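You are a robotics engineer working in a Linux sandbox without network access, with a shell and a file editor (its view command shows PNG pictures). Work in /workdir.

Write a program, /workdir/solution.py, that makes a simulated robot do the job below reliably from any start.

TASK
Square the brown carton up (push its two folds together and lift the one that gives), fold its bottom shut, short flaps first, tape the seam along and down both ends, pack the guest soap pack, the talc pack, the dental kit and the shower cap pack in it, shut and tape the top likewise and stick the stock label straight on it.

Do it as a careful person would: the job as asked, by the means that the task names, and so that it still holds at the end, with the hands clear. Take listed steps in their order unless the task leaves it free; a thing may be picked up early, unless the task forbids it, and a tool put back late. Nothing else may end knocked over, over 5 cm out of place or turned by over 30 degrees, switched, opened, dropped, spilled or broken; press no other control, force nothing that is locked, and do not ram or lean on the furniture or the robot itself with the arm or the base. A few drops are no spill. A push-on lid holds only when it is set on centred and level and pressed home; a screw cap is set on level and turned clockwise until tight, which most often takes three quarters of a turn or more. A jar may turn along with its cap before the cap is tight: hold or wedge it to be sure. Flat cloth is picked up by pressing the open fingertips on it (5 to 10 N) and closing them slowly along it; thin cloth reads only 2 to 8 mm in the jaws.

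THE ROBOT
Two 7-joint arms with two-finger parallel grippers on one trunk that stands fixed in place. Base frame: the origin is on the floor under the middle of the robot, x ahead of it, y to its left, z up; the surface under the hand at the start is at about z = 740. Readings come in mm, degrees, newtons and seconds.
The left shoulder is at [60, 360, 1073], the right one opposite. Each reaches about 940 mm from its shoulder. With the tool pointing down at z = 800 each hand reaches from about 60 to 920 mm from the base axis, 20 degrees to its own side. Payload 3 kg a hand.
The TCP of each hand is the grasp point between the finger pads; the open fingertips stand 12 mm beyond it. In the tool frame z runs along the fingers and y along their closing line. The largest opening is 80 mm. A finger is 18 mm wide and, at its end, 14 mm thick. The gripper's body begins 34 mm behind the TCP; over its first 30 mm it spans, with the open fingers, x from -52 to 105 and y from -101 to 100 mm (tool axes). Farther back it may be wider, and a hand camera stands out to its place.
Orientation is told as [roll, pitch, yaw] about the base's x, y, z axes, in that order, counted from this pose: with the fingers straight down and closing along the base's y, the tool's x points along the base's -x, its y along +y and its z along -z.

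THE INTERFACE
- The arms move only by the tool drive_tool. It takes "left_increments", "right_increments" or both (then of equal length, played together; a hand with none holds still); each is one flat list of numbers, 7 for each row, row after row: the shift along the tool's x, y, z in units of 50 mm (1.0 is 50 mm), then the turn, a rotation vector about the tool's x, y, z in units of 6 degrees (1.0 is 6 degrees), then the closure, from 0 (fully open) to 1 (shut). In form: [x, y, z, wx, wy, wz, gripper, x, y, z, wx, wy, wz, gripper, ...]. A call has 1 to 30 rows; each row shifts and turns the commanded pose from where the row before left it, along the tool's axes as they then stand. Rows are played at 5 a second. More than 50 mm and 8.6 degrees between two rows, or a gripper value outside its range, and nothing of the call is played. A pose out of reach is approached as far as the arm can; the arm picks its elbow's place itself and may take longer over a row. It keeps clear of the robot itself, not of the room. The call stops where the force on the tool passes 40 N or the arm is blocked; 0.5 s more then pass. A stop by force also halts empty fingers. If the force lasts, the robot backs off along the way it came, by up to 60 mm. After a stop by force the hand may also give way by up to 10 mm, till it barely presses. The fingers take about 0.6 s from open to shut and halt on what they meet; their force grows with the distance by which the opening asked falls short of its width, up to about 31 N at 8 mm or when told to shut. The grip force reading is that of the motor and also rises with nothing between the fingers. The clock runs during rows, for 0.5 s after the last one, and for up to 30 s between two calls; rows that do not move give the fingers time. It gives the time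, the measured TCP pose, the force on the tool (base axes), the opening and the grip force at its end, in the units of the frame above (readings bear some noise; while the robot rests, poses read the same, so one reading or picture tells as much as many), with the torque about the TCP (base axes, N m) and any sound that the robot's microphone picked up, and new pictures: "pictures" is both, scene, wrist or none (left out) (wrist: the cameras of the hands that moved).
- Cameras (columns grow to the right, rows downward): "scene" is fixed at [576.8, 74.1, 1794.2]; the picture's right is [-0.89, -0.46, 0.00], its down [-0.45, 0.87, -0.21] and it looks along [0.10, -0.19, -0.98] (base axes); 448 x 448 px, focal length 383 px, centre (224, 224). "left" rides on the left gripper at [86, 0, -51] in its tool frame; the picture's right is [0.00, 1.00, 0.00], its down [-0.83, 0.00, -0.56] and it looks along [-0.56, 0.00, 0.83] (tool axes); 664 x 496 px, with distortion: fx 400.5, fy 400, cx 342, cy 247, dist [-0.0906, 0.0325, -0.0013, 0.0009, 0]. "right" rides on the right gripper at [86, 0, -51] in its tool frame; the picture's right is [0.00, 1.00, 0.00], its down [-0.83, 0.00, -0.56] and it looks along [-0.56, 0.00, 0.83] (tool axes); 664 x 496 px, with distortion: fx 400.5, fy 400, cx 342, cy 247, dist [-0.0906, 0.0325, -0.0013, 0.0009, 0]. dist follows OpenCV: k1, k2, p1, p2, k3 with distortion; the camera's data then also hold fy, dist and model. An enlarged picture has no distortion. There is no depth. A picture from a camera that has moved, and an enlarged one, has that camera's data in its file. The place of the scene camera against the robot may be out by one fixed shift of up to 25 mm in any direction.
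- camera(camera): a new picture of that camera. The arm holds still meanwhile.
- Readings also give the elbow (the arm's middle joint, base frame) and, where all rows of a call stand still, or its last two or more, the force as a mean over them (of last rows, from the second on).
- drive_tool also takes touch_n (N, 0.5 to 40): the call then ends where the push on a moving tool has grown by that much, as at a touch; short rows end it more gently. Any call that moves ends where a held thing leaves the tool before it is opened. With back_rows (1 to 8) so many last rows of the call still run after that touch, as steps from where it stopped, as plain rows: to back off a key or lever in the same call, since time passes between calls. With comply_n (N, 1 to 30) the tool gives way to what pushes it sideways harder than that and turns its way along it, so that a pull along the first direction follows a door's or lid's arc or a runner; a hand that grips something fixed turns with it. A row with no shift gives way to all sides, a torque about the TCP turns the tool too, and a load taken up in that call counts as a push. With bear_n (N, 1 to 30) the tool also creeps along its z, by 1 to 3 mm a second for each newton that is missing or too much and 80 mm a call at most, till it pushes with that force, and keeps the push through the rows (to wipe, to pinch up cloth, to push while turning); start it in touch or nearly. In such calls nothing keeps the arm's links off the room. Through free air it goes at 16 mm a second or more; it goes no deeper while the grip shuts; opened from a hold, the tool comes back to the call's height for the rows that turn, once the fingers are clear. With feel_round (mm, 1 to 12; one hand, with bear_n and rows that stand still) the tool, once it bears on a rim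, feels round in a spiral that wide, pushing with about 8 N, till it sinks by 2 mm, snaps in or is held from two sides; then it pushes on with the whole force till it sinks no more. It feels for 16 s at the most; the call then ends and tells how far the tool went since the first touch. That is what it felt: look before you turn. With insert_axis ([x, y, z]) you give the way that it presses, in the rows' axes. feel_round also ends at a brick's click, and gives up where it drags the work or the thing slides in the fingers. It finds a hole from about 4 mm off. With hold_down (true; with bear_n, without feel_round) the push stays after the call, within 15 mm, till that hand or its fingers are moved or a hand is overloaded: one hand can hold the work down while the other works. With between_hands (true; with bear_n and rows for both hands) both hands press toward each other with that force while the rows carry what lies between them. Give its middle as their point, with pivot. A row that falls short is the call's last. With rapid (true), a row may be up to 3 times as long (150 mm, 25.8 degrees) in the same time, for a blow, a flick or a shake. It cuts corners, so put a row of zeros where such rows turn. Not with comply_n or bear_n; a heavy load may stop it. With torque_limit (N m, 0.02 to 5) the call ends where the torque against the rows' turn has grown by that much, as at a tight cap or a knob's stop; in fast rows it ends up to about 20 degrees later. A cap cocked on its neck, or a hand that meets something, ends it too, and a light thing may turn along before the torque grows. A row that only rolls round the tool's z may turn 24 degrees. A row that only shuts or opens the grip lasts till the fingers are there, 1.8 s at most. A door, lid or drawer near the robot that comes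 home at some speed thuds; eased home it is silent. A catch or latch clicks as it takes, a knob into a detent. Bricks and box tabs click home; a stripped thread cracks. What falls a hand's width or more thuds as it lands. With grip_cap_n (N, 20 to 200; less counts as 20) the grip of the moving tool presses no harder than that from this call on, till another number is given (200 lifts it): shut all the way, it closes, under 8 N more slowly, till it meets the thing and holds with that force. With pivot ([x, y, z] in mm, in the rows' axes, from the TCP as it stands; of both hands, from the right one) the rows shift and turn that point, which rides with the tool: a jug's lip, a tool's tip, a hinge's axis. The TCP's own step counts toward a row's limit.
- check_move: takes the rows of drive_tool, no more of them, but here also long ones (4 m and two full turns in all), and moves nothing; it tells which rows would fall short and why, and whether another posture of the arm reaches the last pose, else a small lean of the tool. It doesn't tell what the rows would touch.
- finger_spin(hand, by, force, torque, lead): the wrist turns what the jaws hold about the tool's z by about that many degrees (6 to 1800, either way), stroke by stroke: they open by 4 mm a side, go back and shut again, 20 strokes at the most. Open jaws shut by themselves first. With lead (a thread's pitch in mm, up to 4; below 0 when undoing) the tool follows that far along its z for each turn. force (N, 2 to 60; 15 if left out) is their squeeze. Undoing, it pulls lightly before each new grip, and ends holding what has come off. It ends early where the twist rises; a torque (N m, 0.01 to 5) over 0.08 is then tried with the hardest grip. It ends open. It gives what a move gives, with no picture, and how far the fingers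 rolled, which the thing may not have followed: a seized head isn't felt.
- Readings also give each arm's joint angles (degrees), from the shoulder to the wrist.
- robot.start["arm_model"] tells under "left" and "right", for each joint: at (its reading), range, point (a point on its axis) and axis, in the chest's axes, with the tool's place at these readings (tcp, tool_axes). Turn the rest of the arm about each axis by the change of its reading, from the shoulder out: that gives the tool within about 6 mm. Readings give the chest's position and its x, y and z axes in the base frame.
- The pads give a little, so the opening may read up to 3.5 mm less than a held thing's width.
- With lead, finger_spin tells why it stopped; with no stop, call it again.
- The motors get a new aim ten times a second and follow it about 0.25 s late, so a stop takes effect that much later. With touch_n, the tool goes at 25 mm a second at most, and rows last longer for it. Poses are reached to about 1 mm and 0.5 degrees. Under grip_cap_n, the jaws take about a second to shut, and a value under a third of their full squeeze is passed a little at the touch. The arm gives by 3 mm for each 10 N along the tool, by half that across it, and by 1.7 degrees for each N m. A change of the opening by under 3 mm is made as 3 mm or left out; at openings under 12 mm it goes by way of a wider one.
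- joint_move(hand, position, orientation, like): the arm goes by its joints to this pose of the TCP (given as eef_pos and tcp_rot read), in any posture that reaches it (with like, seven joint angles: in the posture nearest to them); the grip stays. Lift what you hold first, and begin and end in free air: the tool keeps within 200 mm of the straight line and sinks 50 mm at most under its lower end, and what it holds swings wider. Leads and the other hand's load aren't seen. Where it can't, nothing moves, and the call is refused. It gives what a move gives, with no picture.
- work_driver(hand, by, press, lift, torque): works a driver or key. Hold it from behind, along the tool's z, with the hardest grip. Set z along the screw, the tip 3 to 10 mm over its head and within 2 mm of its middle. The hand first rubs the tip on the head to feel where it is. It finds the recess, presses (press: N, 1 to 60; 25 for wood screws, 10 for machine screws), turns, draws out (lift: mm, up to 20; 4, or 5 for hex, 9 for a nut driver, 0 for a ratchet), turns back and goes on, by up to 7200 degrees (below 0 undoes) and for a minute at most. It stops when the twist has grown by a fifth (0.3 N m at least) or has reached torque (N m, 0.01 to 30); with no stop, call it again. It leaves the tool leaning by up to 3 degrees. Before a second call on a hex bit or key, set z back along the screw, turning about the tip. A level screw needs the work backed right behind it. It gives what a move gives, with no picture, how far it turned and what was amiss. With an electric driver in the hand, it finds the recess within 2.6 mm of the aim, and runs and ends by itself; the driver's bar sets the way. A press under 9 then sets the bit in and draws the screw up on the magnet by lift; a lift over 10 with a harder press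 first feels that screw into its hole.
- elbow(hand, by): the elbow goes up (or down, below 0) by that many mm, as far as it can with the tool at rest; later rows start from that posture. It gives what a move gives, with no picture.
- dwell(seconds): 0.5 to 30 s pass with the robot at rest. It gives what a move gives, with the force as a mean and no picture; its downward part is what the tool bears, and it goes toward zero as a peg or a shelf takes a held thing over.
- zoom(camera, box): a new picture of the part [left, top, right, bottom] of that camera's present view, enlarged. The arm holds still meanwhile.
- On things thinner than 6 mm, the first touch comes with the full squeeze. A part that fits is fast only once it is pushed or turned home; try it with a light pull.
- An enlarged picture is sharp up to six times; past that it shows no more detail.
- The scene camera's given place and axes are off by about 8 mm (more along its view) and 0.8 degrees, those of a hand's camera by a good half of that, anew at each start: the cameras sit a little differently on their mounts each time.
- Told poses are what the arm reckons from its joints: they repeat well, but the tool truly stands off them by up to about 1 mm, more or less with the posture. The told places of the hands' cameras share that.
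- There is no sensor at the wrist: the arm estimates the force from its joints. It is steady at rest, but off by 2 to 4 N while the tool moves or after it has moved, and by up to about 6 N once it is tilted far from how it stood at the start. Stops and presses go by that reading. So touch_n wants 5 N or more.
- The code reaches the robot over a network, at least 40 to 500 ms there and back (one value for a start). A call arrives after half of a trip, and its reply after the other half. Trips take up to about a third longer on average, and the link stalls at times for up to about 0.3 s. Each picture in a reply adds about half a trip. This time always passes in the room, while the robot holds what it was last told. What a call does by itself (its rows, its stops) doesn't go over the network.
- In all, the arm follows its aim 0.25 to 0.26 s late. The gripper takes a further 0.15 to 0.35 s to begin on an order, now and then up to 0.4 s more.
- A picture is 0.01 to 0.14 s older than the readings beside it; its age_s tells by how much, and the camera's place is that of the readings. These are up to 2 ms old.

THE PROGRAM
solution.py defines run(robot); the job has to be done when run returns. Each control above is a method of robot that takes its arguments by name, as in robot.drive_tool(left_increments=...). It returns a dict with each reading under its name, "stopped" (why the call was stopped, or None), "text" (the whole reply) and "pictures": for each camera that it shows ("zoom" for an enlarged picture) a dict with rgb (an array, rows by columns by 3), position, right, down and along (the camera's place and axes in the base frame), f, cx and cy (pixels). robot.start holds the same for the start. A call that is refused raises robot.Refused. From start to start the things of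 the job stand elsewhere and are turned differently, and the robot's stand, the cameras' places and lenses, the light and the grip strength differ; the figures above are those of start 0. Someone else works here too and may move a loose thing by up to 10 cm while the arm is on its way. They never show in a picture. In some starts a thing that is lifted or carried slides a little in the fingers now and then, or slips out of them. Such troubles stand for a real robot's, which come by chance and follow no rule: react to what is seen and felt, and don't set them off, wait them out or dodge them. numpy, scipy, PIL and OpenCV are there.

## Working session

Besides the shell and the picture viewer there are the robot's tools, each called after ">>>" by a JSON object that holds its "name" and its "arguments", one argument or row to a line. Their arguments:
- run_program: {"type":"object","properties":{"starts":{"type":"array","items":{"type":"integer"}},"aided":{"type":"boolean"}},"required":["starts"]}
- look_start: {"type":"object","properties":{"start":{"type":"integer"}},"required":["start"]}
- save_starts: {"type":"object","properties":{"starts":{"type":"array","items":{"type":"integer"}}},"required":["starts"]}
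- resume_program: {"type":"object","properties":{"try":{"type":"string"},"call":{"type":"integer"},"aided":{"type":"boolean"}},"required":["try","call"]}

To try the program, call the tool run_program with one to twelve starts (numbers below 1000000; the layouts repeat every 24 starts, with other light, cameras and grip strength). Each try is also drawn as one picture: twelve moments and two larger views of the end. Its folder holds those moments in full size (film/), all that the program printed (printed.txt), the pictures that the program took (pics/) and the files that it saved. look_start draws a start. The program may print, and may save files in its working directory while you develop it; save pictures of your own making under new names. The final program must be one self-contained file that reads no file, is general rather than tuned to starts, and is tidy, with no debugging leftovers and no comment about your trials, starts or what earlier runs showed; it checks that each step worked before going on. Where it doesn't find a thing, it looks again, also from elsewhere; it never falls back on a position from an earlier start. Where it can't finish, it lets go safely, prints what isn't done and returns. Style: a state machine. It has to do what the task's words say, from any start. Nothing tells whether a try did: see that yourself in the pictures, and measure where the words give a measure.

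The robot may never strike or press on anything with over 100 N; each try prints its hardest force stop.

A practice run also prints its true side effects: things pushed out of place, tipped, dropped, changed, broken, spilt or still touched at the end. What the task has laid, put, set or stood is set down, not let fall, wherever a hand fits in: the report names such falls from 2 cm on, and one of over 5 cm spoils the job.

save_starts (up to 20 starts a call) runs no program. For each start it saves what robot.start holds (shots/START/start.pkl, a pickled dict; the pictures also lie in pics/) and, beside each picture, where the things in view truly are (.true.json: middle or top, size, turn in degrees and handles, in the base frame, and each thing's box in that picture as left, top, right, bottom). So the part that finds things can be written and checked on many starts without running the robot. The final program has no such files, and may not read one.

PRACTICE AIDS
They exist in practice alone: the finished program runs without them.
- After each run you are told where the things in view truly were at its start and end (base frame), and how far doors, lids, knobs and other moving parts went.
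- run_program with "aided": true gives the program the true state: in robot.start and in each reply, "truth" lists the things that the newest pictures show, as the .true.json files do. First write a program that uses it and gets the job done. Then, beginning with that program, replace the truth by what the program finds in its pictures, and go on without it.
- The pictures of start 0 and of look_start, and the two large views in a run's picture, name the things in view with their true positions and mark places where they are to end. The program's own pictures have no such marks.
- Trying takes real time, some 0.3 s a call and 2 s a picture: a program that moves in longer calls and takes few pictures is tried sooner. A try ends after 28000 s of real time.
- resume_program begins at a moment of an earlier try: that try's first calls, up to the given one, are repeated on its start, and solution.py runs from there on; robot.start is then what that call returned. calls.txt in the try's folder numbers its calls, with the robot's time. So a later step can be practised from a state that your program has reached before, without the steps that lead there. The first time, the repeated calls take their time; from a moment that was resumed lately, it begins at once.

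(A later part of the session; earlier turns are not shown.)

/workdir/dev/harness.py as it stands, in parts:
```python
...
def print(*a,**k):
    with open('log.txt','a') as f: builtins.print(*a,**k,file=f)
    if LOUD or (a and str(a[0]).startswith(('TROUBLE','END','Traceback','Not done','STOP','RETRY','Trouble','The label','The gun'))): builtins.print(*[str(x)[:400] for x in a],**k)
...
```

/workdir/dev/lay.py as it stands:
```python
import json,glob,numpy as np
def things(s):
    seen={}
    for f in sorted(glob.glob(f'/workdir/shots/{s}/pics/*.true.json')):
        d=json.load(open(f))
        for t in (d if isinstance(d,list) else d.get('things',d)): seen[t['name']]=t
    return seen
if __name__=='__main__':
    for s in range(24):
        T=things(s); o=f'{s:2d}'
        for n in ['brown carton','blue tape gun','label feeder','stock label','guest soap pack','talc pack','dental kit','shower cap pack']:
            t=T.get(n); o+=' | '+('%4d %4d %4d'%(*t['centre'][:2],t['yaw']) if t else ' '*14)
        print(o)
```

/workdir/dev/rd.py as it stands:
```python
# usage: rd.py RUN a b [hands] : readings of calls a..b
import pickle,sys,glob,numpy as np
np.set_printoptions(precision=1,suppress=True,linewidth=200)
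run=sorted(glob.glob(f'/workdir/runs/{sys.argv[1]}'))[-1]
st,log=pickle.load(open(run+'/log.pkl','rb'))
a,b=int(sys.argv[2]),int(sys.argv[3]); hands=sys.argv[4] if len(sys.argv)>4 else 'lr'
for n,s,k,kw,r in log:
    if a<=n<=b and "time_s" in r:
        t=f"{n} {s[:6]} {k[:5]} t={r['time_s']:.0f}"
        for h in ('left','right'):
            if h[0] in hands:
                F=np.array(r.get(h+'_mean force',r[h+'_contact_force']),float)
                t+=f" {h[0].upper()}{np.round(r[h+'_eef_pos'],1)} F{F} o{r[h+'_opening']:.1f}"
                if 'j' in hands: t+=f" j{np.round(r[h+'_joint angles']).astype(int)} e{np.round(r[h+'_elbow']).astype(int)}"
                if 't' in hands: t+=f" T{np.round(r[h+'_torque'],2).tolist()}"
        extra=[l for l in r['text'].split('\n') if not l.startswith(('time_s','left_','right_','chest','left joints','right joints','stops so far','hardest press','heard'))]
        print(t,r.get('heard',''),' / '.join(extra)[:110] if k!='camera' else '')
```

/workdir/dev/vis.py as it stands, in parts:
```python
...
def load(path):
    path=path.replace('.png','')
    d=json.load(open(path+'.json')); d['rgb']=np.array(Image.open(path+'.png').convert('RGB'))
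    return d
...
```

```bash
cd /workdir; python3 dev/rd.py 093_start32 383 399 r; echo;  python3 dev/rd.py 093_start32 171 187 r; echo; python3 dev/rd.py 093_start30 365 381 r; grep -o '\[tape [0-9]*\].\{0,460\}' runs/093_start32/log.txt | head -2;  grep -o '\[tape [0-9]*\].\{0,460\}' runs/093_start30/log.txt | tail -1; python3 - <<'E'
import pickle,glob
for r in sorted(glob.glob('/workdir/runs/093_*')):
    st,log=pickle.load(open(r+'/log.pkl','rb'))
    print(r[-7:],max(x[4].get('right_grip_force',0) for x in log if x[1]=='tape'),end='; ')
E
```

```text
383 tape drive t=797 R[ 673.2 -161.6 1030.3] F[ 4.5 -3.4 10.4] o22.0  
384 tape drive t=798 R[ 673.1 -161.6 1030.3] F[ 4.5 -3.4 10.3] o22.0  
385 tape drive t=799 R[ 673.1 -161.6 1030.3] F[ 4.5 -3.4 10.3] o22.0  
386 tape drive t=806 R[ 467.3 -162.9 1014. ] F[ 2.5 -5.   1.9] o22.0 rip, rip, rip, rip 
387 tape drive t=812 R[ 362.9 -162.6  922.2] F[ 2.4 -4.3 -4.7] o21.8  
389 tape drive t=813 R[ 364.9 -161.8  922.3] F[ 3.4 -3.7 -4.9] o21.8  
390 tape drive t=815 R[ 370.4 -162.1  922.6] F[-5.7 -5.4 -1.6] o21.8 rip 
391 tape drive t=816 R[ 371.3 -161.9  922.8] F[-6.2 -5.8 -1.4] o22.0  
392 tape drive t=819 R[ 372.9 -161.   894.3] F[-6.3 -3.5 -1.9] o22.4 rip, snap, rip 
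393 tape drive t=820 R[ 374.  -161.2  892.1] F[-7.  -4.1 -1.8] o22.6  
395 tape drive t=824 R[ 413.3 -160.8  931.4] F[ 0.5 -4.5 -5.9] o22.9  
396 tape drive t=826 R[ 423.4 -161.1  938.7] F[-0.6 -4.2 -3. ] o23.0  
397 tape drive t=828 R[ 433.4 -160.9  945.1] F[-1.3 -4.5 -5.9] o23.0 snap 
398 tape drive t=829 R[ 402.3 -161.2  945.3] F[ 3.3 -3.  -4.8] o23.0  
399 tape drive t=831 R[ 402.5 -161.1  945.2] F[ 1.3 -4.4 -3. ] o23.0  

171 tape drive t=389 R[ 355.4 -148.1  995.9] F[ 2.5 -4.5 -5.9] o21.8  
173 tape drive t=391 R[ 356.8 -149.7  995.8] F[ 2.9 -3.8 -4. ] o21.8  
174 tape drive t=392 R[ 364.7 -150.1  995.7] F[ 1.2 -3.9 -5.7] o21.8  
175 tape drive t=393 R[ 366.2 -150.   995.7] F[-0.9 -3.6 -4.7] o21.8 rip 
176 tape drive t=394 R[ 366.  -149.8  993.4] F[-2.8 -3.4 -2.2] o21.8  
177 tape drive t=396 R[ 367.3 -150.1  992.7] F[-3.2 -3.2 -3.4] o22.0  
178 tape drive t=399 R[ 368.  -149.4  963.7] F[-5.  -2.4 -1.4] o22.1 rip 
179 tape drive t=400 R[ 370.  -149.4  961.7] F[-2.4 -4.6 -3.8] o22.4  
181 tape drive t=404 R[ 409.7 -151.5 1004.8] F[ 1.2 -2.7 -3.9] o22.6  
182 tape drive t=406 R[ 420.  -151.6 1011.7] F[-1.5 -2.9 -4.9] o22.6  
183 tape drive t=408 R[ 430.2 -151.7 1018.6] F[-0.4 -3.9 -6.1] o22.6 snap 
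184 tape drive t=409 R[ 395.1 -150.9 1018.4] F[ 2.7 -3.  -5.2] o22.6  
185 tape drive t=411 R[ 395.5 -150.5 1018.3] F[ 4.  -4.7 -3.6] o22.6  
186 tape drive t=413 R[ 389.5 -291.2 1018.2] F[ 4.4 -2.6 -5.5] o22.6  

365 tape drive t=773 R[ 343.  -152.1  923.3] F[ 3.  -1.5 -0.7] o22.0  
367 tape drive t=774 R[ 344.  -152.2  923.9] F[ 2.8 -1.6 -0.5] o22.0  
368 tape drive t=776 R[ 351.8 -152.4  923.3] F[ 0.9 -0.4 -0.5] o22.0  
369 tape drive t=777 R[ 352.6 -152.5  924.1] F[-2.7 -0.9  0. ] o22.0 rip 
370 tape drive t=778 R[ 352.7 -152.4  922.6] F[-3.4 -1.9  0.6] o22.0  
371 tape drive t=781 R[ 353.6 -151.4  893.6] F[-8.1 -2.   4.2] o22.0 rip 
372 tape drive t=782 R[ 354.  -151.3  892.2] F[-8.3 -2.2  3.8] o22.0  
374 tape drive t=786 R[ 394.8 -151.7  932.3] F[ 0.7 -2.7 -1.1] o22.4 snap, rip 
375 tape drive t=788 R[ 362.8 -152.1  932.7] F[ 3.1 -1.3 -0.1] o22.4  
376 tape drive t=790 R[ 363.  -151.8  932.7] F[ 2.6 -1.  -0.3] o22.4  
377 tape drive t=792 R[ 362.2 -291.2  932.9] F[ 2.7 -0.1  0. ] o22.4 snap 
379 tape drive t=796 R[ 684.7 -517.6  790.7] F[ 0.   0.3 -2.7] o22.0  
380 tape drive t=797 R[ 683.1 -518.1  793.1] F[ 0.3 -0.1 -3. ] o22.0  
381 tape drive t=799 R[ 682.8 -517.6  771.5] F[-0.4 -0.4 -1.6] o22.0  stopped in row 7 (right hand): the force on the tool changed by as much as was asked; the commanded pose now l
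[tape 143] slip 0.7 roller [-0.2  0.  -2.8] s=0.67 true c[-0. -1. 29.] h[-93. -18.  28.] slip 1.7 roller [-0.4  0.  -4.7] s=0.66 true c[ 2. -1. 28.] h[-91. -18.  28.] slip 0.9 roller [-0.2  0.  -3.8] s=0.64 true c[ 2. -0. 30.] h[-91. -17.  29.] slip 0.1 roller [-0.   0.   0.2] s=0.64 true c[ 2. -2. 30.] h[-91. -15.  28.] cut_tape=48.000 slip -0.8 roller [0.1 0.  3.2] s=0.69 true c[ 2. -2. 28.] h[-91. -14.  28.][check_gun 192]  gun [ 741. -636.] 9 s=0.84[check_tape 1
[tape 355] slip 0.5 roller [-0.1  0.  -1.9] s=0.65 true c[ 0. -0. 29.] h[-93. -17.  28.] slip 2.3 roller [-0.6  0.  -6.5] s=0.71 true c[ 3. -0. 29.] h[-90. -17.  28.] slip 0.0 roller [-0.   0.   0.1] s=0.76 true c[ 3. -0. 29.] h[-90. -18.  28.] slip -0.1 roller [0.  0.  1.2] s=0.71 true c[ 2. -2. 27.] h[-91. -15.  28.] cut_tape=48.000 slip 0.3 roller [-0.1  0.  -0.7] s=0.65 true c[ 3. -2. 28.] h[-92. -13.  27.][check_gun 406]  gun [ 748. -635.] 9 s=0.83[check_tape 4
[tape 336] slip 1.1 roller [-0.3  0.  -4.2] s=0.64 true c[-0. -0. 29.] h[-93. -17.  28.] slip 2.1 roller [-0.6  0.  -5.8] s=0.72 true c[ 3.  1. 29.] h[-90. -17.  28.] slip -0.1 roller [0.  0.  0.4] s=0.87 true c[ 2. -0. 29.] h[-91. -17.  29.] slip 0.4 roller [-0.1  0.  -1. ] s=0.84 true c[ 3. -1. 28.] h[-91. -16.  28.] cut_tape=40.000 slip 0.5 roller [-0.1  0.  -1. ] s=0.85 true c[ 3. -2. 29.] h[-91. -14.  28.][check_gun 383]  gun [ 715. -499.] 3 s=0.83[check_tape 3
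start24 43.8; start29 35.6; start30 27.6; start32 25.8; start33 34.8; start35 36.7; start36 38.7; start38 34.8; start39 38.6; start40 43.7; 
```

```bash
cd /workdir; ls runs/093_start32/film runs/093_start32/pics | tr '\n' ' ' | cut -c1-2500; cat dev/pick.py
```

```text
runs/093_start32/film: 00_0s.png 01_58s.png 02_94s.png 03_160s.png 04_255s.png 05_399s.png 06_558s.png 07_838s.png 08_988s.png 09_1216s.png 10_1420s.png 11_1621s.png  runs/093_start32/pics: 000_left.json 000_left.png 000_right.json 000_right.png 000_scene.json 000_scene.png 002_left.json 002_left.png 003_right.json 003_right.png 006_left.json 006_left.png 007_right.json 007_right.png 010_left.json 010_left.png 023_left.json 023_left.png 036_left.json 036_left.png 050_left.json 050_left.png 061_left.json 061_left.png 062_right.json 062_right.png 077_left.json 077_left.png 078_right.json 078_right.png 110_left.json 110_left.png 111_right.json 111_right.png 124_left.json 124_left.png 125_right.json 125_right.png 134_left.json 134_left.png 135_right.json 135_right.png 146_left.json 146_left.png 147_right.json 147_right.png 168_right.json 168_right.png 180_right.json 180_right.png 192_right.json 192_right.png 207_right.json 207_right.png 216_right.json 216_right.png 223_right.json 223_right.png 231_right.json 231_right.png 233_left.json 233_left.png 234_right.json 234_right.png 246_left.json 246_left.png 247_right.json 247_right.png 249_left.json 249_left.png 250_right.json 250_right.png 257_left.json 257_left.png 258_right.json 258_right.png 267_left.json 267_left.png 268_right.json 268_right.png 275_left.json 275_left.png 276_right.json 276_right.png 280_left.json 280_left.png 293_left.json 293_left.png 294_right.json 294_right.png 298_left.json 298_left.png 311_left.json 311_left.png 312_right.json 312_right.png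 316_left.json 316_left.png 319_left.json 319_left.png 321_left.json 321_left.png 334_left.json 334_left.png 335_right.json 335_right.png 339_left.json 339_left.png 352_left.json 352_left.png 353_right.json 353_right.png 362_left.json 362_left.png 363_right.json 363_right.png 373_left.json 373_left.png 374_right.json 374_right.png 394_right.json 394_right.png 406_right.json 406_right.png 421_right.json 421_right.png 436_right.json 436_right.png 442_right.json 442_right.png 449_right.json 449_right.png 457_right.json 457_right.png 460_left.json 460_left.png 461_right.json 461_right.png 480_right.json 480_right.png 491_right.json 491_right.png 505_right.json 505_right.png 520_right.json 520_right.png 526_right.json 526_right.png 533_right.json 533_right.png 541_right.json 541_right.png 543_left.json 543_left.png 544_right.json 544_right.png 562_right.json 562_right.png 574_right.json 574_right.png 588_right.json 588_right.png 603_right.json 603_right.pn
# usage: pick.py run cols name name ...
from vis import *
import glob,sys
run=sorted(glob.glob(f'/workdir/runs/{sys.argv[1]}*'))[0]; ims=[]
for n in sys.argv[3:]:
    f=glob.glob(f'{run}/pics/{n}*.png')[0]; im=load(f)['rgb']
    if 'scene' in f: im=cv2.resize(im[10:310,120:420],(496,496),interpolation=cv2.INTER_CUBIC)
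    im=np.ascontiguousarray(im); cv2.putText(im,f.split('/')[-1][:-4],(3,12),0,.45,(255,255,0)); ims.append(im)
save(cv2.resize(tile(ims,int(sys.argv[2])),None,fx=.75,fy=.75,interpolation=cv2.INTER_AREA),'/workdir/dev/m1.png')
```

```bash
cd /workdir/dev; grep -n "camera" ../runs/093_start32/calls.txt | sed -n '50,64p' | cut -c1-80; python3 pick.py 093_start32 2 436_r 442_r 449_r 216_r
```

```text
292:292 604.1 s camera
296:296 610.8 s camera
308:308 632.3 s camera
309:309 632.4 s camera
317:317 681.1 s camera
318:318 681.3 s camera
328:328 699.1 s camera
329:329 699.2 s camera
348:348 735.6 s camera
359:359 757.6 s camera
374:374 780.4 s camera
388:388 811.8 s camera
394:394 820.0 s camera
401:401 833.2 s camera
408:408 846.4 s camera
```

View /workdir/dev/m1.png

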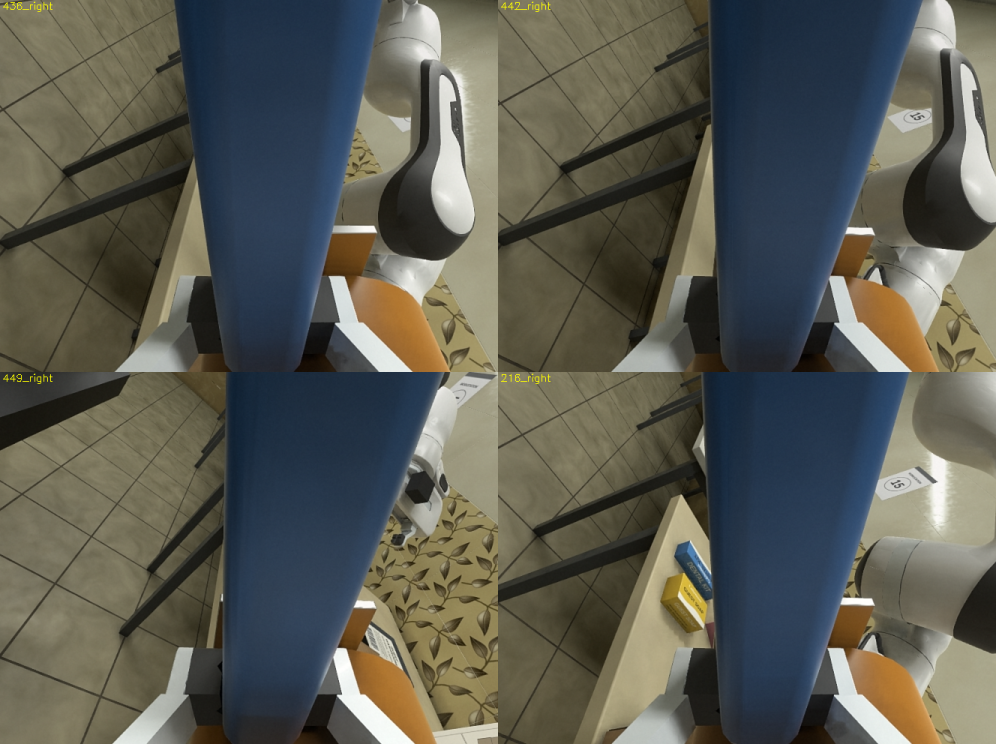

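```bash
cd /workdir; ls; ls dev | tr '\n' ' '; grep -il leaflet dev/*.py *.md *.txt 2>/dev/null; grep -l zoom runs/*/calls.txt | head
```

```text
dev
pics
runs
shots
solution.py
src
start0
base0.py d2.py d3.py d4.py d5.py d6.py dbg.py drops.py dry.py ds.py e1.py e10.py e11.py e12.py e13.py e14.py e15.py e16.py e17.py e18.py e19.py e2.py e20.py e21.py e22.py e23.py e24.py e25.py e26.py e27.py e28.py e29.py e3.py e30.py e31.py e32.py e33.py e4.py e5.py e6.py e7.py e8.py e9.py gun.py harness.py k1.py k2.py k3.py kin.py last.py lay.py lib.py m1.png m2.png mk.py mk.sh mont.py mounts.pkl mw.py off.py ortho.py p.sh pick.py pv.py r_000_left.png r_000_right.png r_000_scene.png r_001_right.png r_002_zoom.png r_003_right.png r_003_zoom.png r_004_right.png r_005_right.png r_006_right.png r_008_right.png r_011_right.png r_012_left.png r_013_left.png r_014_left.png r_017_left.png r_018_right.png r_018_scene.png r_019_left.png r_020_left.png rd.py rips.py src_w10 src_w11 src_w14 src_w8 steps.py t.py t1.py t_col.py t_find.py t_geo.py t_m3.py t_m4.py t_mount.py t_mount2.py t_plan.py t_show.py t_sv.py tf.py tg.py tg2.py tgh.py tl.py tsv.py tw.py vis.py w.py w2.py w3.py w4.py x.py x1.py x2.py x3.py x_drop.py x_gun.py runs/003_start0/calls.txt
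runs/004_start0/calls.txt
runs/005_start0/calls.txt
runs/009_start3/calls.txt
runs/010_start3/calls.txt
runs/012_start4/calls.txt
```

```bash
cd /workdir; ls runs/003_start0/pics runs/004_start0/pics runs/005_start0/pics | grep -i "zoom.png\|:"; python3 - <<'E'
import json,glob
for f in sorted(glob.glob('/workdir/shots/0/pics/*.true.json')+glob.glob('/workdir/shots/3/pics/*.true.json')):
    d=json.load(open(f))
    for t in (d if isinstance(d,list) else d.get('things',[])):
        if 'tape' in t['name'] or 'leaf' in t['name'] or 'label' in t['name']: print(f[-30:],t)
E
```

```text
runs/003_start0/pics:
002_zoom.png
runs/004_start0/pics:
002_zoom.png
003_zoom.png
runs/005_start0/pics:
015_zoom.png
020_zoom.png
hots/0/pics/000_left.true.json {'name': 'stock label', 'centre': [843.0, 124.0, 815.0], 'size': [76.0, 114.0, 0.0], 'yaw': -56.0, 'tilt': 0, 'foot_top_z': [814.0, 816.0], 'box': [134, 299, 273, 397]}
hots/0/pics/000_left.true.json {'name': 'label feeder', 'centre': [865.0, 139.0, 777.0], 'size': [120.0, 118.0, 75.0], 'yaw': -56.0, 'tilt': 0, 'foot_top_z': [740.0, 815.0], 'box': [145, 265, 309, 413]}
ots/0/pics/000_right.true.json {'name': 'stock label', 'centre': [843.0, 124.0, 815.0], 'size': [76.0, 114.0, 0.0], 'yaw': -56.0, 'tilt': 0, 'foot_top_z': [814.0, 816.0], 'box': [625, 392, 689, 458]}
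ots/0/pics/000_right.true.json {'name': 'label feeder', 'centre': [865.0, 139.0, 777.0], 'size': [120.0, 118.0, 75.0], 'yaw': -56.0, 'tilt': 0, 'foot_top_z': [740.0, 815.0], 'box': [579, 342, 690, 472]}
ots/0/pics/000_scene.true.json {'name': 'stock label', 'centre': [843.0, 124.0, 815.0], 'size': [76.0, 114.0, 0.0], 'yaw': -56.0, 'tilt': 0, 'foot_top_z': [814.0, 816.0], 'box': [102, 260, 150, 295]}
ots/0/pics/000_scene.true.json {'name': 'label feeder', 'centre': [865.0, 139.0, 777.0], 'size': [120.0, 118.0, 75.0], 'yaw': -56.0, 'tilt': 0, 'foot_top_z': [740.0, 815.0], 'box': [92, 253, 143, 306]}
hots/3/pics/000_left.true.json {'name': 'stock label', 'centre': [856.0, 104.0, 815.0], 'size': [76.0, 114.0, 0.0], 'yaw': -93.0, 'tilt': 0, 'foot_top_z': [814.0, 816.0], 'box': [135, 321, 234, 401]}
hots/3/pics/000_left.true.json {'name': 'label feeder', 'centre': [882.0, 103.0, 777.0], 'size': [120.0, 118.0, 75.0], 'yaw': -93.0, 'tilt': 0, 'foot_top_z': [740.0, 815.0], 'box': [123, 293, 267, 415]}
ots/3/pics/000_right.true.json {'name': 'stock label', 'centre': [856.0, 104.0, 815.0], 'size': [76.0, 114.0, 0.0], 'yaw': -93.0, 'tilt': 0, 'foot_top_z': [814.0, 816.0], 'box': [557, 439, 664, 491]}
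ots/3/pics/000_right.true.json {'name': 'label feeder', 'centre': [882.0, 103.0, 777.0], 'size': [120.0, 118.0, 75.0], 'yaw': -93.0, 'tilt': 0, 'foot_top_z': [740.0, 815.0], 'box': [519, 398, 665, 500]}
ots/3/pics/000_scene.true.json {'name': 'stock label', 'centre': [856.0, 104.0, 815.0], 'size': [76.0, 114.0, 0.0], 'yaw': -93.0, 'tilt': 0, 'foot_top_z': [814.0, 816.0], 'box': [128, 104, 169, 157]}
ots/3/pics/000_scene.true.json {'name': 'label feeder', 'centre': [882.0, 103.0, 777.0], 'size': [120.0, 118.0, 75.0], 'yaw': -93.0, 'tilt': 0, 'foot_top_z': [740.0, 815.0], 'box': [120, 92, 183, 154]}
```

View /workdir/dev/r_003_zoom.png

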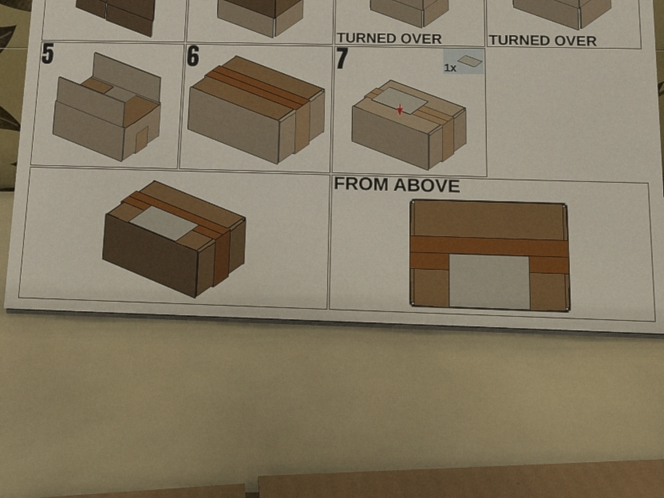

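```bash
cd /workdir; sed 's/ true c[^]]*] h[^]]*]//g; s/ roller [^]]*]//g; s/  fits [0-9. ]*//g; s/ tal=.*//' runs/093_start40/log.txt | cut -c1-330 | grep -v "pack [tgsd]" | head -48
```

```text
[survey 0]    front 316.0 left 447.0 Q [ 456. -180.] W [ 546. -260.] -5; brown  [1.5 0.3] -0.1 blue t [1.5 0.4] -1.2 stock  [ 1.5 -3. ] 0.2 talc p [ 3.5 -1.4] 0.8 guest  [ 0.3 -1.1] 0.3 shower [-1.4 -3.5] 0.4 dental [ 2.1 -0.4] -0.6
[drag 37]C [ 462. -178.] -3 s=0.58 a=0 e=[-0.9  0.2] -0.6 W=2 B[0 0 . .] T[0 0 . 0] t0
[square 40] between_hands=30.504 between_hands=6.057[set_walls 48][size_up 60]C [ 460. -197.] -2 s=0.47 a=90  W=92 B[0 0 . 0] T[0 -0 . 0] 
[stand_up 64] between_hands=-1.638 between_hands=11.961[check_standing 71]C [ 461. -193.] -4 s=0.56 a=90 e=[0.4 3.7] -0.9 W=90.6 B[0 0 0 0] T[0 -0 . .] t90
 flap_edges=0.116[fold_short 75][check_short_flaps 81]C [ 462. -191.] -4 s=0.56 a=90 e=[0.8 2.9] -0.9 W=89 B[86 86 0 0] T[0 -0 . .] t90
 shows=1.000 shows=1.000 flap_edges=0.444[turn_carton 84][check_place 91]C [ 546. -260.] -5 s=0.60 a=90 e=[ 2.9 -0.5] -0.1 W=88.4 B[86 . -0 0] T[0 . 0 0] t90
[fold_long 94][take_gun 110]  gun [ 548. -592.] 9 s=0.80[tape 119] slip 0.5 s=0.74 slip 0.8 s=0.81
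    #148 R p=[ 316. -241. 1068.] e=[0. 0. 0.] F=[ 1.4  2.1 -1.9] o=21.8 riprip, riprip, rip, rip, rip right hand out of reach, approached as far as the arm can: row 12 (row 12: joint 4 at its end (1 is at the shoulder); short by 6.0 mm and 1.0 degrees)Trouble in tape: a hand cannot reach its place
[recover 148][check_gun 160]  gun [ 552. -592.] 8 s=0.83[check_tape 162]C [ 547. -259.] -6 s=0.48 a=90 e=[3.6 1.9] -1.1 W=88.5 B[90 90 90 90] T[. . 1 1] t90
[fold_long 165][take_gun 182]  gun [ 548. -594.] 8 s=0.81[tape 191] slip 0.6 s=0.74 slip 0.4 s=0.82
    #220 R p=[ 321. -238. 1071.] e=[0. 0. 0.] F=[ 0.4  2.5 -2.4] o=21.8 ripriprip, riprip, rip, rip, rip right hand out of reach, approached as far as the arm can: row 11 (row 11: joint 4 at its end (1 is at the shoulder); short by 5.0 mm and 1.0 degrees)Trouble in tape: a hand cannot reach its place
[recover 220][check_gun 232]  gun [ 552. -594.] 7 s=0.84[check_tape 234]C [ 541. -256.] -1 s=0.51 a=90 e=[-2.3  5.1] 3.7 W=88.5 B[90 90 90 90] T[. . 0 1] t90
[fold_long 237][take_gun 254]  gun [ 549. -595.] 7 s=0.81[tape 263] slip 0.6 s=0.73 slip 0.1 s=0.76 slip 0.0 s=0.90 slip -0.0 s=0.89 cut_tape=52.000 slip 0.8 s=0.71[check_gun 310]  gun [ 552. -596.] 6 s=0.82[check_tape 312]C [ 547. -261.] -4 s=0.60 a=90 e=[ 1.8 -0.8] -0.6 W=88.5 B[90 90 90 90] T[. . 1 1] t90
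 shows=1.000[flip 315] between_hands=-1.274 between_hands=11.752[check_flip 324]C [ 565. -262.] -9 s=0.59 a=90 e=[-1.6 -0.1] -0.1 W=88.5 B[. . . .] T[-0 0 0 1] t90
 shows=0.000[splay 327][check_splay 331]C [ 564. -264.] -9 s=0.57 a=90 e=[-1.4 -0.1] -0.1 W=88.5 B[. . . .] T[-0 0 -36 -36] t90
 flap_edges=0.237[turn_carton 334][check_place 342]C [ 517. -263.] -1 s=0.60 a=90 e=[-0.3 -1.3] 0.2 W=88.5 B[90 90 . .] T[-0 0 -36 -36] t90
[splay 345][check_splay 349]C [ 517. -266.] -1 s=0.59 a=90 e=[ 0.3 -1.7] 0.8 W=88.5 B[90 90 . .] T[-37 -37 -36 -36] t90
 shows=0.181[fold_short 425][check_short_flaps 431]C [ 520. -276.] -7 s=0.61 a=90 e=[ 0.2 -2.8] 1.5 W=88.5 B[90 90 . .] T[84 87 -36 -36] t90
 shows=1.000 shows=1.000 flap_edges=0.303[turn_carton 434][check_place 442]C [ 552. -261.] -5 s=0.57 a=90 e=[-0.7  0.6] 0.3 W=88.5 B[. . . .] T[84 87 -36 -30] t90
[fold_long 445][take_gun 462]  gun [ 552. -596.] 6 s=0.82[tape 471] slip -0.6 s=0.74Trouble in tape: the tape does not stick to the carton
[recover 489][check_gun 501]  gun [ 557. -596.] 6 s=0.83[check_tape 503]fits 0.62 0.62  C [ 541. -210.] 25 s=0.62 a=90 e=[-2.1 -2.8] -0.1 W=89.3 B[. . . 90] T[88 88 53 53] t90
[fold_long 509][take_gun 525]  gun [ 558. -596.] 6 s=0.82[tape 534] slip 1.4 s=0.72Trouble in tape: the tape does not stick to the carton
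[recover 552][check_gun 564]  gun [ 564. -597.] 5 s=0.83[check_tape 566]fits 0.60 0.60  C [ 509. -167.] 54 s=0.60 a=90 e=[-0.5  0. ] -0.4 W=89.4 B[. . 90 90] T[88 88 53 53] t90
[fold_long 572][take_gun 588]  gun [ 565. -597.] 5 s=0.82[tape 597]
    #598 R p=[ 654. -136.  934.] e=[0. 0. 0.] F=[ 0.2  1.4 -4.8] o=21.8 snap right hand out of reach, approached as far as the arm can: row 27 (row 27: the arm would meet the other arm; short by 7.0 mm and 4.0 degrees)Trouble in tape: a hand cannot reach its place
[recover 598][check_gun 610]  gun [ 561. -597.] 5 s=0.83[check_tape 612]C [ 508. -170.] 53 s=0.59 a=90 e=[-1.   0.7] 0.3 W=89.4 B[. . 90 90] T[88 88 53 53] t90
[fold_long 616][take_gun 632]  gun [ 562. -598.] 5 s=0.81[tape 641]
    #642 R p=[ 651. -138.  935.] e=[0. 0. 0.] F=[-0.5  1.3 -4.7] o=21.8 snap right hand out of reach, approached as far as the arm can: row 27 (row 27: the arm would meet the other arm; short by 6.0 mm and 3.0 degrees) / the right upper arm leant on something, up to 23 NTrouble in tape: a hand cannot reach its place
[recover 642]
    #643 R p=[ 651. -137. 1043.] e=[-0.4  0.9 -2.3] F=[ 0.2  1.2 -4.9] o=21.8 snap the right upper arm leant on something, up to 32 N[check_gun 654]  gun [ 559. -599.] 4 s=0.83[check_tape 656]C [ 507. -173.] 52 s=0.58 a=90 e=[-0.5  1.4] -0.7 W=89.4 B[. . 90 90] T[88 88 53 53] t90
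[fold_long 660][take_gun 676]  gun [ 559. -599.] 4 s=0.82[tape 685]
    #686 R p=[ 652. -144.  934.] e=[0. 0. 0.] F=[ 0.3  2.  -5.8] o=21.8 snap right hand out of reach, approached as far as the arm can: row 27 (row 27: the arm would meet the other arm; short by 6.0 mm and 3.0 degrees)Trouble in tape: a hand cannot reach its place
[recover 686][check_gun 698]  gun [ 556. -599.] 4 s=0.82[check_tape 700]C [ 507. -177.] 52 s=0.59 a=90 e=[-0.  -0.9] -0.7 W=89.4 B[. . 90 90] T[88 88 53 53] t90
[fold_long 704][take_gun 720]  gun [ 553. -600.] 4 s=0.81[tape 729]
    #730 R p=[ 651. -148.  934.] e=[0. 0. 0.] F=[-1.7  0.6 -5.7] o=21.8 snap right hand out of reach, approached as far as the arm can: row 27 (row 27: the arm would meet the other arm; short by 6.0 mm and 3.0 degrees)Trouble in tape: a hand cannot reach its place
[recover 730][check_gun 742]  gun [ 550. -605.] 5 s=0.82[check_tape 744]C [ 505. -180.] 52 s=0.58 a=90 e=[-0.8  0.5] -0.3 W=89.5 B[. . 90 90] T[88 88 53 53] t90
[give_up 748]Not done: shut and tape the top; stick the label on
END 754 1529.3
W=89.5 B[. 90 90 90] T[88 88 53 53] t90 sho=[-2, 7, 49]t0 den=[-4, 7, 77]t0
```

```bash
cd /workdir; python3 dev/rd.py 093_start40 455 489 lr | cut -c1-260 | sed 's/ drive//'; echo; python3 dev/rd.py 093_start38 134 155 lr | cut -c1-260| sed 's/ drive//'
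```

```text
455 fold_l t=967 L[ 464.5 -253.3  954. ] F[ 0.3  1.7 -2.1] o79.8 R[ 524.4 -589.6 1056.2] F[-0.7 -1.1  0.3] o64.0  
456 fold_l t=970 L[ 464.5 -253.3  900.5] F[ 1.1  1.9 -0.3] o75.8 R[ 524.5 -589.5 1056.2] F[-0.9 -1.1  0.1] o64.0  
457 fold_l t=971 L[ 464.2 -253.4  895.2] F[0.6 0.1 0. ] o65.0 R[ 524.5 -589.5 1056.2] F[-0.7 -0.9  0.5] o64.0  
458 fold_l t=972 L[ 464.1 -253.7  889.5] F[ 0.9 -1.3  5. ] o58.0 R[ 524.5 -589.4 1056.3] F[-0.8 -0.8  0.5] o64.0  
459 fold_l t=973 L[ 464.1 -253.9  883.6] F[0.9 1.5 4.8] o51.0 R[ 524.5 -589.4 1056.3] F[-0.6 -0.8  0.2] o64.0  
460 fold_l t=974 L[ 464.2 -254.2  876.6] F[-0.3 -0.5  7.6] o43.2 R[ 524.4 -589.4 1056.3] F[-0.9 -0.9  0.4] o64.0  
461 fold_l t=976 L[ 464.1 -254.3  868.7] F[-0.6 -1.2  9.6] o37.6 R[ 524.4 -589.4 1056.3] F[-0.6 -0.9  0.5] o64.0  
462 fold_l t=977 L[ 464.1 -254.3  859.2] F[ 1.1  0.7 10.7] o37.2 R[ 524.4 -589.4 1056.3] F[-0.6 -0.9  0.6] o64.0  
463 take_g t=980 L[ 464.1 -254.3  858.9] F[ 1.4 -0.3 10. ] o37.6 R[ 501.3 -596.1  989.5] F[-2.8  0.6  1.7] o80.0  
465 take_g t=982 L[ 464.  -254.3  858.9] F[ 2.2 -0.4  9.3] o37.6 R[ 516.4 -617.1  971.7] F[-2.2  0.1  1.8] o80.0  
466 take_g t=984 L[ 464.  -254.3  858.9] F[1.5 0.1 9.4] o37.6 R[ 517.2 -617.5  810.7] F[-1.8 -0.8 -0.1] o56.0  
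467 take_g t=986 L[ 464.  -254.3  858.8] F[ 0.9  0.5 10.4] o37.6 R[ 517.4 -617.   771. ] F[-0.3  0.1  0.9] o56.0  
468 take_g t=988 L[ 464.  -254.3  858.8] F[1.6 0.1 9.5] o37.6 R[ 517.8 -617.3  771.1] F[-0.3  0.   0.6] o21.8  
469 take_g t=989 L[ 464.  -254.3  858.8] F[1.6 0.1 9.6] o37.6 R[ 517.6 -617.4  770.3] F[ 0.4 -0.1  0.9] o26.8  
470 take_g t=991 L[ 464.  -254.3  858.8] F[1.6 0.  9.5] o37.6 R[ 531.2 -616.1  770.5] F[-0.9  0.7  0.4] o26.8  
471 take_g t=993 L[ 464.  -254.3  858.8] F[1.6 0.1 9.5] o37.6 R[ 531.  -616.   770.6] F[-1.   1.4  0.7] o21.8  
472 tape t=1000 L[ 464.  -254.3  858.8] F[1.4 0.2 9.4] o37.8 R[ 679.5 -414.   957.6] F[ 2.7  0.1 -2.6] o21.8  
473 tape t=1001 L[ 464.  -254.3  858.8] F[1.5 0.4 9.6] o37.8 R[ 680.4 -402.1  966.3] F[ 0.1  0.4 -2.6] o21.8  
474 tape t=1003 L[ 462.9 -253.8  858.7] F[-1.9  1.4  8.2] o38.4 R[ 724.1 -276.4  966.4] F[ 1.1  0.8 -2. ] o21.8  
476 tape t=1005 L[ 462.7 -253.9  858.7] F[-2.5  2.   8.5] o38.4 R[ 719.  -276.9  967.3] F[ 6.   0.2 -2.5] o21.8  
477 tape t=1006 L[ 462.1 -254.6  858.7] F[-4.7  2.9  7.7] o38.0 R[ 711.2 -276.4  966.6] F[ 6.2 -0.1 -2.6] o22.0  
478 tape t=1007 L[ 462.1 -254.6  858.7] F[-4.8  2.8  7.6] o38.0 R[ 709.4 -276.4  967. ] F[ 7.7  0.4 -2.8] o22.0  
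479 tape t=1009 L[ 462.1 -254.7  858.7] F[-4.8  2.8  7.6] o38.0 R[ 709.4 -276.7  966.9] F[ 7.9  0.5 -3. ] o22.0  
480 tape t=1010 L[ 461.9 -254.8  858.7] F[-5.2  2.7  7.6] o38.0 R[ 709.6 -276.5  966.7] F[ 7.9  0.2 -3.3] o22.0  
481 tape t=1011 L[ 461.7 -254.9  858.7] F[-5.4  2.5  7.6] o38.0 R[ 709.5 -276.6  966.7] F[ 8.5 -0.1 -2.5] o22.2  
482 tape t=1012 L[ 461.6 -255.   858.7] F[-5.6  2.4  7.5] o38.0 R[ 709.5 -276.7  966.4] F[ 8.5 -0.3 -0.4] o22.4  
483 tape t=1013 L[ 461.4 -254.9  858.7] F[-5.8  2.3  7.5] o38.0 R[ 709.6 -277.2  965.9] F[ 8.5 -0.1 -0.4] o22.4  
484 tape t=1015 L[ 461.2 -254.9  858.7] F[-6.   2.1  7.5] o38.0 R[ 709.3 -276.9  965.6] F[ 8.4 -0.2 -0.2] o22.6  
485 tape t=1016 L[ 461.1 -255.   858.7] F[-6.2  2.   7.5] o38.0 R[ 710.1 -276.8  965. ] F[ 9.  -0.5 -0.5] o22.6  
486 tape t=1017 L[ 461.  -255.1  858.7] F[-6.4  1.9  7.5] o38.0 R[ 710.1 -276.7  964.6] F[ 9.3 -0.2 -0.8] o22.8  
487 tape t=1018 L[ 460.8 -255.6  858.6] F[-7.1  2.3  8.5] o38.0 R[ 709.9 -276.1  964.2] F[ 9.8  0.5 -0.9] o22.8  
488 tape t=1019 L[ 460.7 -255.7  858.6] F[-7.3  2.1  8.5] o38.0 R[ 710.4 -276.6  963.4] F[ 9.8 -0.4 -0.4] o23.2  
489 tape t=1021 L[ 460.7 -255.7  858.6] F[-7.4  2.   8.5] o38.0 R[ 710.2 -276.4  962.5] F[ 9.3 -0.3 -0. ] o23.2  

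134 take_g t=320 L[ 516.9 -192.4  933. ] F[-0.2  0.7  8.6] o37.1 R[ 661.6 -589.8  771.3] F[ 0.2  0.3 -0.3] o26.9  
135 take_g t=322 L[ 516.9 -192.4  933. ] F[-0.2  0.5  8.4] o37.1 R[ 674.3 -582.3  771. ] F[-0.7 -0.8  0.9] o26.9  
136 take_g t=324 L[ 516.9 -192.4  933. ] F[-0.3  0.8  8.6] o37.1 R[ 674.  -582.2  771.1] F[-0.1 -0.2 -0.1] o21.8  
137 tape t=330 L[ 516.8 -192.5  933. ] F[ 0.2 -0.5  8.1] o37.4 R[ 777.2 -431.1  872.5] F[ 0.2 -0.1 -4.3] o21.8  
138 tape t=335 L[ 516.8 -192.5  933. ] F[-0.2 -1.2  8.8] o37.4 R[ 782.6 -317.4 1039.8] F[ 1.5 -1.3 -4.8] o21.8  
139 tape t=337 L[ 516.8 -192.4  933. ] F[ 0.3 -1.1  9.3] o37.4 R[ 777.9 -193.5 1042.4] F[ 3.4 -2.4  0.7] o22.4  
141 tape t=339 L[ 516.8 -192.4  933. ] F[ 0.4 -0.8  9.3] o37.4 R[ 771.9 -193.3 1043.1] F[ 3.2 -2.7  8. ] o22.4  
142 tape t=340 L[ 516.7 -192.3  933. ] F[ 0.4 -0.8  9.3] o37.4 R[ 763.6 -192.6 1044.3] F[ 3.5 -3.5  9.7] o22.1  
143 tape t=342 L[ 516.7 -192.3  933. ] F[ 0.3 -0.9  9.3] o37.4 R[ 761.6 -192.6 1044.3] F[ 3.1 -2.8 10.5] o22.1  
144 tape t=343 L[ 516.7 -192.3  933. ] F[ 0.3 -0.8  9.3] o37.4 R[ 761.3 -192.5 1044.3] F[ 2.9 -2.1 10. ] o22.1  
145 tape t=344 L[ 516.7 -192.3  933. ] F[ 0.3 -0.9  9.3] o37.4 R[ 761.5 -192.5 1044.1] F[ 3.4 -1.6 11.6] o21.8  
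146 tape t=345 L[ 516.7 -192.3  933. ] F[ 0.3 -0.8  9.3] o37.4 R[ 761.8 -192.8 1044. ] F[ 3.4 -2.1 11.9] o21.8  
147 tape t=346 L[ 516.7 -192.3  933. ] F[ 0.3 -0.8  9.3] o37.4 R[ 761.9 -192.4 1043.8] F[ 3.6 -1.2 11.3] o21.8  
148 tape t=348 L[ 516.6 -192.3  933. ] F[ 0.2 -0.8  9.4] o37.4 R[ 761.6 -192.7 1043.3] F[ 4.  -0.9 11.2] o21.8  
149 tape t=349 L[ 516.6 -192.3  933. ] F[ 0.2 -0.8  9.3] o37.4 R[ 762.  -192.7 1043.3] F[ 5.  -1.1 13.4] o21.8  
150 tape t=350 L[ 516.6 -192.3  933. ] F[ 0.1 -0.8  9.3] o37.4 R[ 762.1 -192.5 1042.7] F[ 4.9 -0.8 12.4] o21.8  
151 tape t=352 L[ 516.5 -192.3  933. ] F[-0.2 -0.6  9.4] o37.4 R[ 762.1 -192.5 1042.3] F[ 5.7 -0.7 12.6] o21.8  
152 tape t=353 L[ 516.4 -192.3  933. ] F[-0.5 -0.5  9.4] o37.4 R[ 763.  -192.9 1042.2] F[ 6.7 -0.6 12.7] o22.1  
153 tape t=354 L[ 516.3 -192.7  932.8] F[-0.8 -0.4  9.3] o37.4 R[ 762.5 -193.2 1041.8] F[ 6.  -1.6 15.4] o22.1  
154 tape t=355 L[ 516.  -192.8  932.8] F[-1.4 -0.2  9.4] o37.4 R[ 762.3 -192.4 1041.6] F[ 7.  -1.  15.3] o22.1  
155 recove t=358 L[ 516.  -193.2  932.8] F[-1.8 -0.1 10.3] o37.4 R[ 765.2 -193.6 1143.2] F[ 1.5 -1.2 -5.9] o22.7  
```

```bash
cd /workdir; cat dev/dry.py | head -70; python3 - <<'E'
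import json,glob
for k in range(24):
    T={}
    for s in (k,k+24,k+48,k+72):
        for f in glob.glob(f'/workdir/shots/{s}/pics/*.true.json'):
            d=json.load(open(f))
            for t in (d if isinstance(d,list) else d.get('things',[])): T[t['name']]=t
    print(k,T.get('leaflet'),[n for n in T if 'carton' not in n and 'pack' not in n and n not in('stock label','label feeder','dental kit','blue tape gun','leaflet')]) if 'leaflet' in T else None
E
grep -h -o "leaflet middle[^;]*" runs/*/*.txt | sort | uniq -c | head
```

```text
# kinematic dry run of the whole job on the true layouts
import sys,pickle,time,glob,os
from kin import ARM
exec(''.join(open(f).read() for f in sorted(glob.glob('/workdir/src/*.py'))))
from lay import things
import warnings; warnings.simplefilter("ignore")
np.set_printoptions(precision=0,suppress=True,linewidth=220)
GUNS={21:(724,-722,-1),18:(824,-655,24),0:(741,-596,-2),1:(634,-586,10),2:(662,-717,29),3:(772,-629,24),5:(673,-612,-2),7:(744,-641,9),8:(736,-637,10),9:(733,-623,10),10:(811,-558,35),11:(684,-636,10),16:(545,-591,10)}
FRONT={0:517,1:420,2:418,3:517,4:367,5:468,6:467,7:518,8:517,9:517,10:517,11:468,12:517,13:420,14:468,15:468,16:320,17:517,18:567,19:418,20:468,21:517,22:468,23:517}
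def fk(A,q):
    R=np.eye(3); t=np.zeros(3); P=np.empty((7,3)); X=np.empty((7,3))
    for i in range(7):
        P[i]=R@A.pt[i]+t; X[i]=R@A.ax[i]; a=math.radians(q[i]-A.at[i]); K=A.K[i]
        Q=np.eye(3)+math.sin(a)*K+(1-math.cos(a))*A.K2[i]; R=R@Q; t=P[i]-R@A.pt[i]
    return pose(t,R)@A.T0,P,X
for A in ARM.values():
    A.rng[3,0]=36
    A.K=[np.array([[0,-z,y],[z,0,-x],[-y,x,0]]) for x,y,z in A.ax]; A.K2=[k@k for k in A.K]
def jac(T,P,X): return np.r_[np.cross(X,T[:3,3]-P).T/300,X.T]
def ik(A,q,G,n=8):
    for it in range(n):
        T,P,X=fk(A,q); D=G[:3,:3]@T[:3,:3].T
        e=np.r_[(G[:3,3]-T[:3,3])/300,np.array([D[2,1]-D[1,2],D[0,2]-D[2,0],D[1,0]-D[0,1]])/2]
        if e@e<1e-5: break
        J=jac(T,P,X); w=np.ones(7)
        for _ in range(3):
            dq=np.degrees(w*(J.T@np.linalg.solve((J*w)@J.T+2e-4*np.eye(6),e)))
            bad=((q+dq<A.rng[:,0])&(q<=A.rng[:,0]+1e-6)|(q+dq>A.rng[:,1])&(q>=A.rng[:,1]-1e-6))&(w>0)
            if not bad.any(): break
            w[bad]=0
        dq*=min(1,15/max(abs(dq).max(),1e-9)); q=np.clip(q+dq,A.rng[:,0],A.rng[:,1])
    T,P,X=fk(A,q)
    return q,T,P,X
def body(T,P):
    pts=[P[0],P[2],P[3],P[4],P[6]+60*-T[:3,2]]
    c=np.vstack([np.linspace(a,b,6) for a,b in zip(pts,pts[1:])]); r=np.r_[np.linspace(100,112,6),[112]*6,np.linspace(112,82,6),np.linspace(78,62,6)]
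    hs=apply(T,[[0,y,-60] for y in (-75,-25,25,75)]+[[90,0,-55],[0,0,-120],[0,-40,-10],[0,40,-10]])
    return np.vstack([c,hs]),np.r_[r,[32]*5,55,15,15]
class Fake:
    Refused=RuntimeError
    def __init__(s,st):
        s.q={h:np.array(st[h+'_joint angles']) for h in HANDS}; s.G={h:fk(ARM[h],s.q[h])[0] for h in HANDS}; s.state=''; s.rec=[]; s.open={h:80 for h in HANDS}
        s.B={h:body(*fk(ARM[h],s.q[h])[:2]) for h in HANDS}; s.start={**st,**s.reply()}; s.n=0
    def reply(s):
        r={'stopped':None,'text':'','heard':'rip snap click'}
        for h in HANDS:
            r[h+'_eef_pos']=s.G[h][:3,3]; r[h+'_tcp_rot']=Rotation.from_matrix(s.G[h][:3,:3]@DOWN).as_euler('xyz',degrees=True); r[h+'_contact_force']=np.zeros(3)
            r[h+'_opening']=s.open[h]; r[h+'_joint angles']=s.q[h]; r[h+'_elbow']=fk(ARM[h],s.q[h])[1][3]
        return r
    def step(s,h,G):
        A=ARM[h]; q0=s.q[h]; q,T,P,X=ik(A,q0,G); s.q[h]=q; s.G[h]=G; s.B[h]=body(T,P)
        (a,ra),(b,rb)=s.B['left'],s.B['right']; D=np.linalg.norm(a[:,None]-b,axis=2)-ra[:,None]-rb; D[24:,24:]=999; d=D.min()
        m=np.minimum(q-A.rng[:,0],A.rng[:,1]-q); g=gap(T,G)
        s.rec.append(dict(state=s.state,n=s.n,h=h,q=q,m=m,err=g[0]+3*g[1],d=d,sv=np.linalg.svd(jac(T,P,X))[1][-1],dq=abs(q-q0).max(),P=P,T=T))
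    def drive_tool(s,**kw):
        s.n+=1; R={h:np.array(kw[h+'_increments']).reshape(-1,7) for h in HANDS if h+'_increments' in kw}
        for k in range(len(next(iter(R.values())))):
            for h,rows in R.items():
                row=rows[k]; s.open[h]=80*(1-row[6]) if row[6]<1 else s.held()
                if abs(row[:6]).max()>1e-9: s.step(h,s.G[h]@pose(row[:3]*50,Rotation.from_rotvec(row[3:6]*6,degrees=True).as_matrix()))
        return s.reply()
    def joint_move(s,hand,position,orientation,like):
        s.jm=getattr(s,"jm","")+hand[0]
        G=pose(position,Rotation.from_euler('xyz',orientation,degrees=True).as_matrix()@DOWN); A=ARM[hand]; q=np.array(like,float); T=fk(A,q)[0]
        for k in range(1,9): q=ik(A,q,blend(T,G,k/8))[0]
        for k in range(30):
            T,P,X=fk(A,q); nv=np.linalg.svd(jac(T,P,X))[2][-1]; q=ik(A,q+np.clip(nv@(like-q),-5,5)*nv,G)[0]
        s.n+=1; s.q[hand]=q; s.step(hand,G); return s.reply()
    def elbow(s,hand,by):
        A=ARM[hand]; q=s.q[hand]; G=s.G[hand]; z=fk(A,q)[1][3,2]+by
```

View /workdir/runs/093_start40/film/06_558s.png

```text
The path /workdir/runs/093_start40/film/06_558s.png does not exist. Please provide a valid path.
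```

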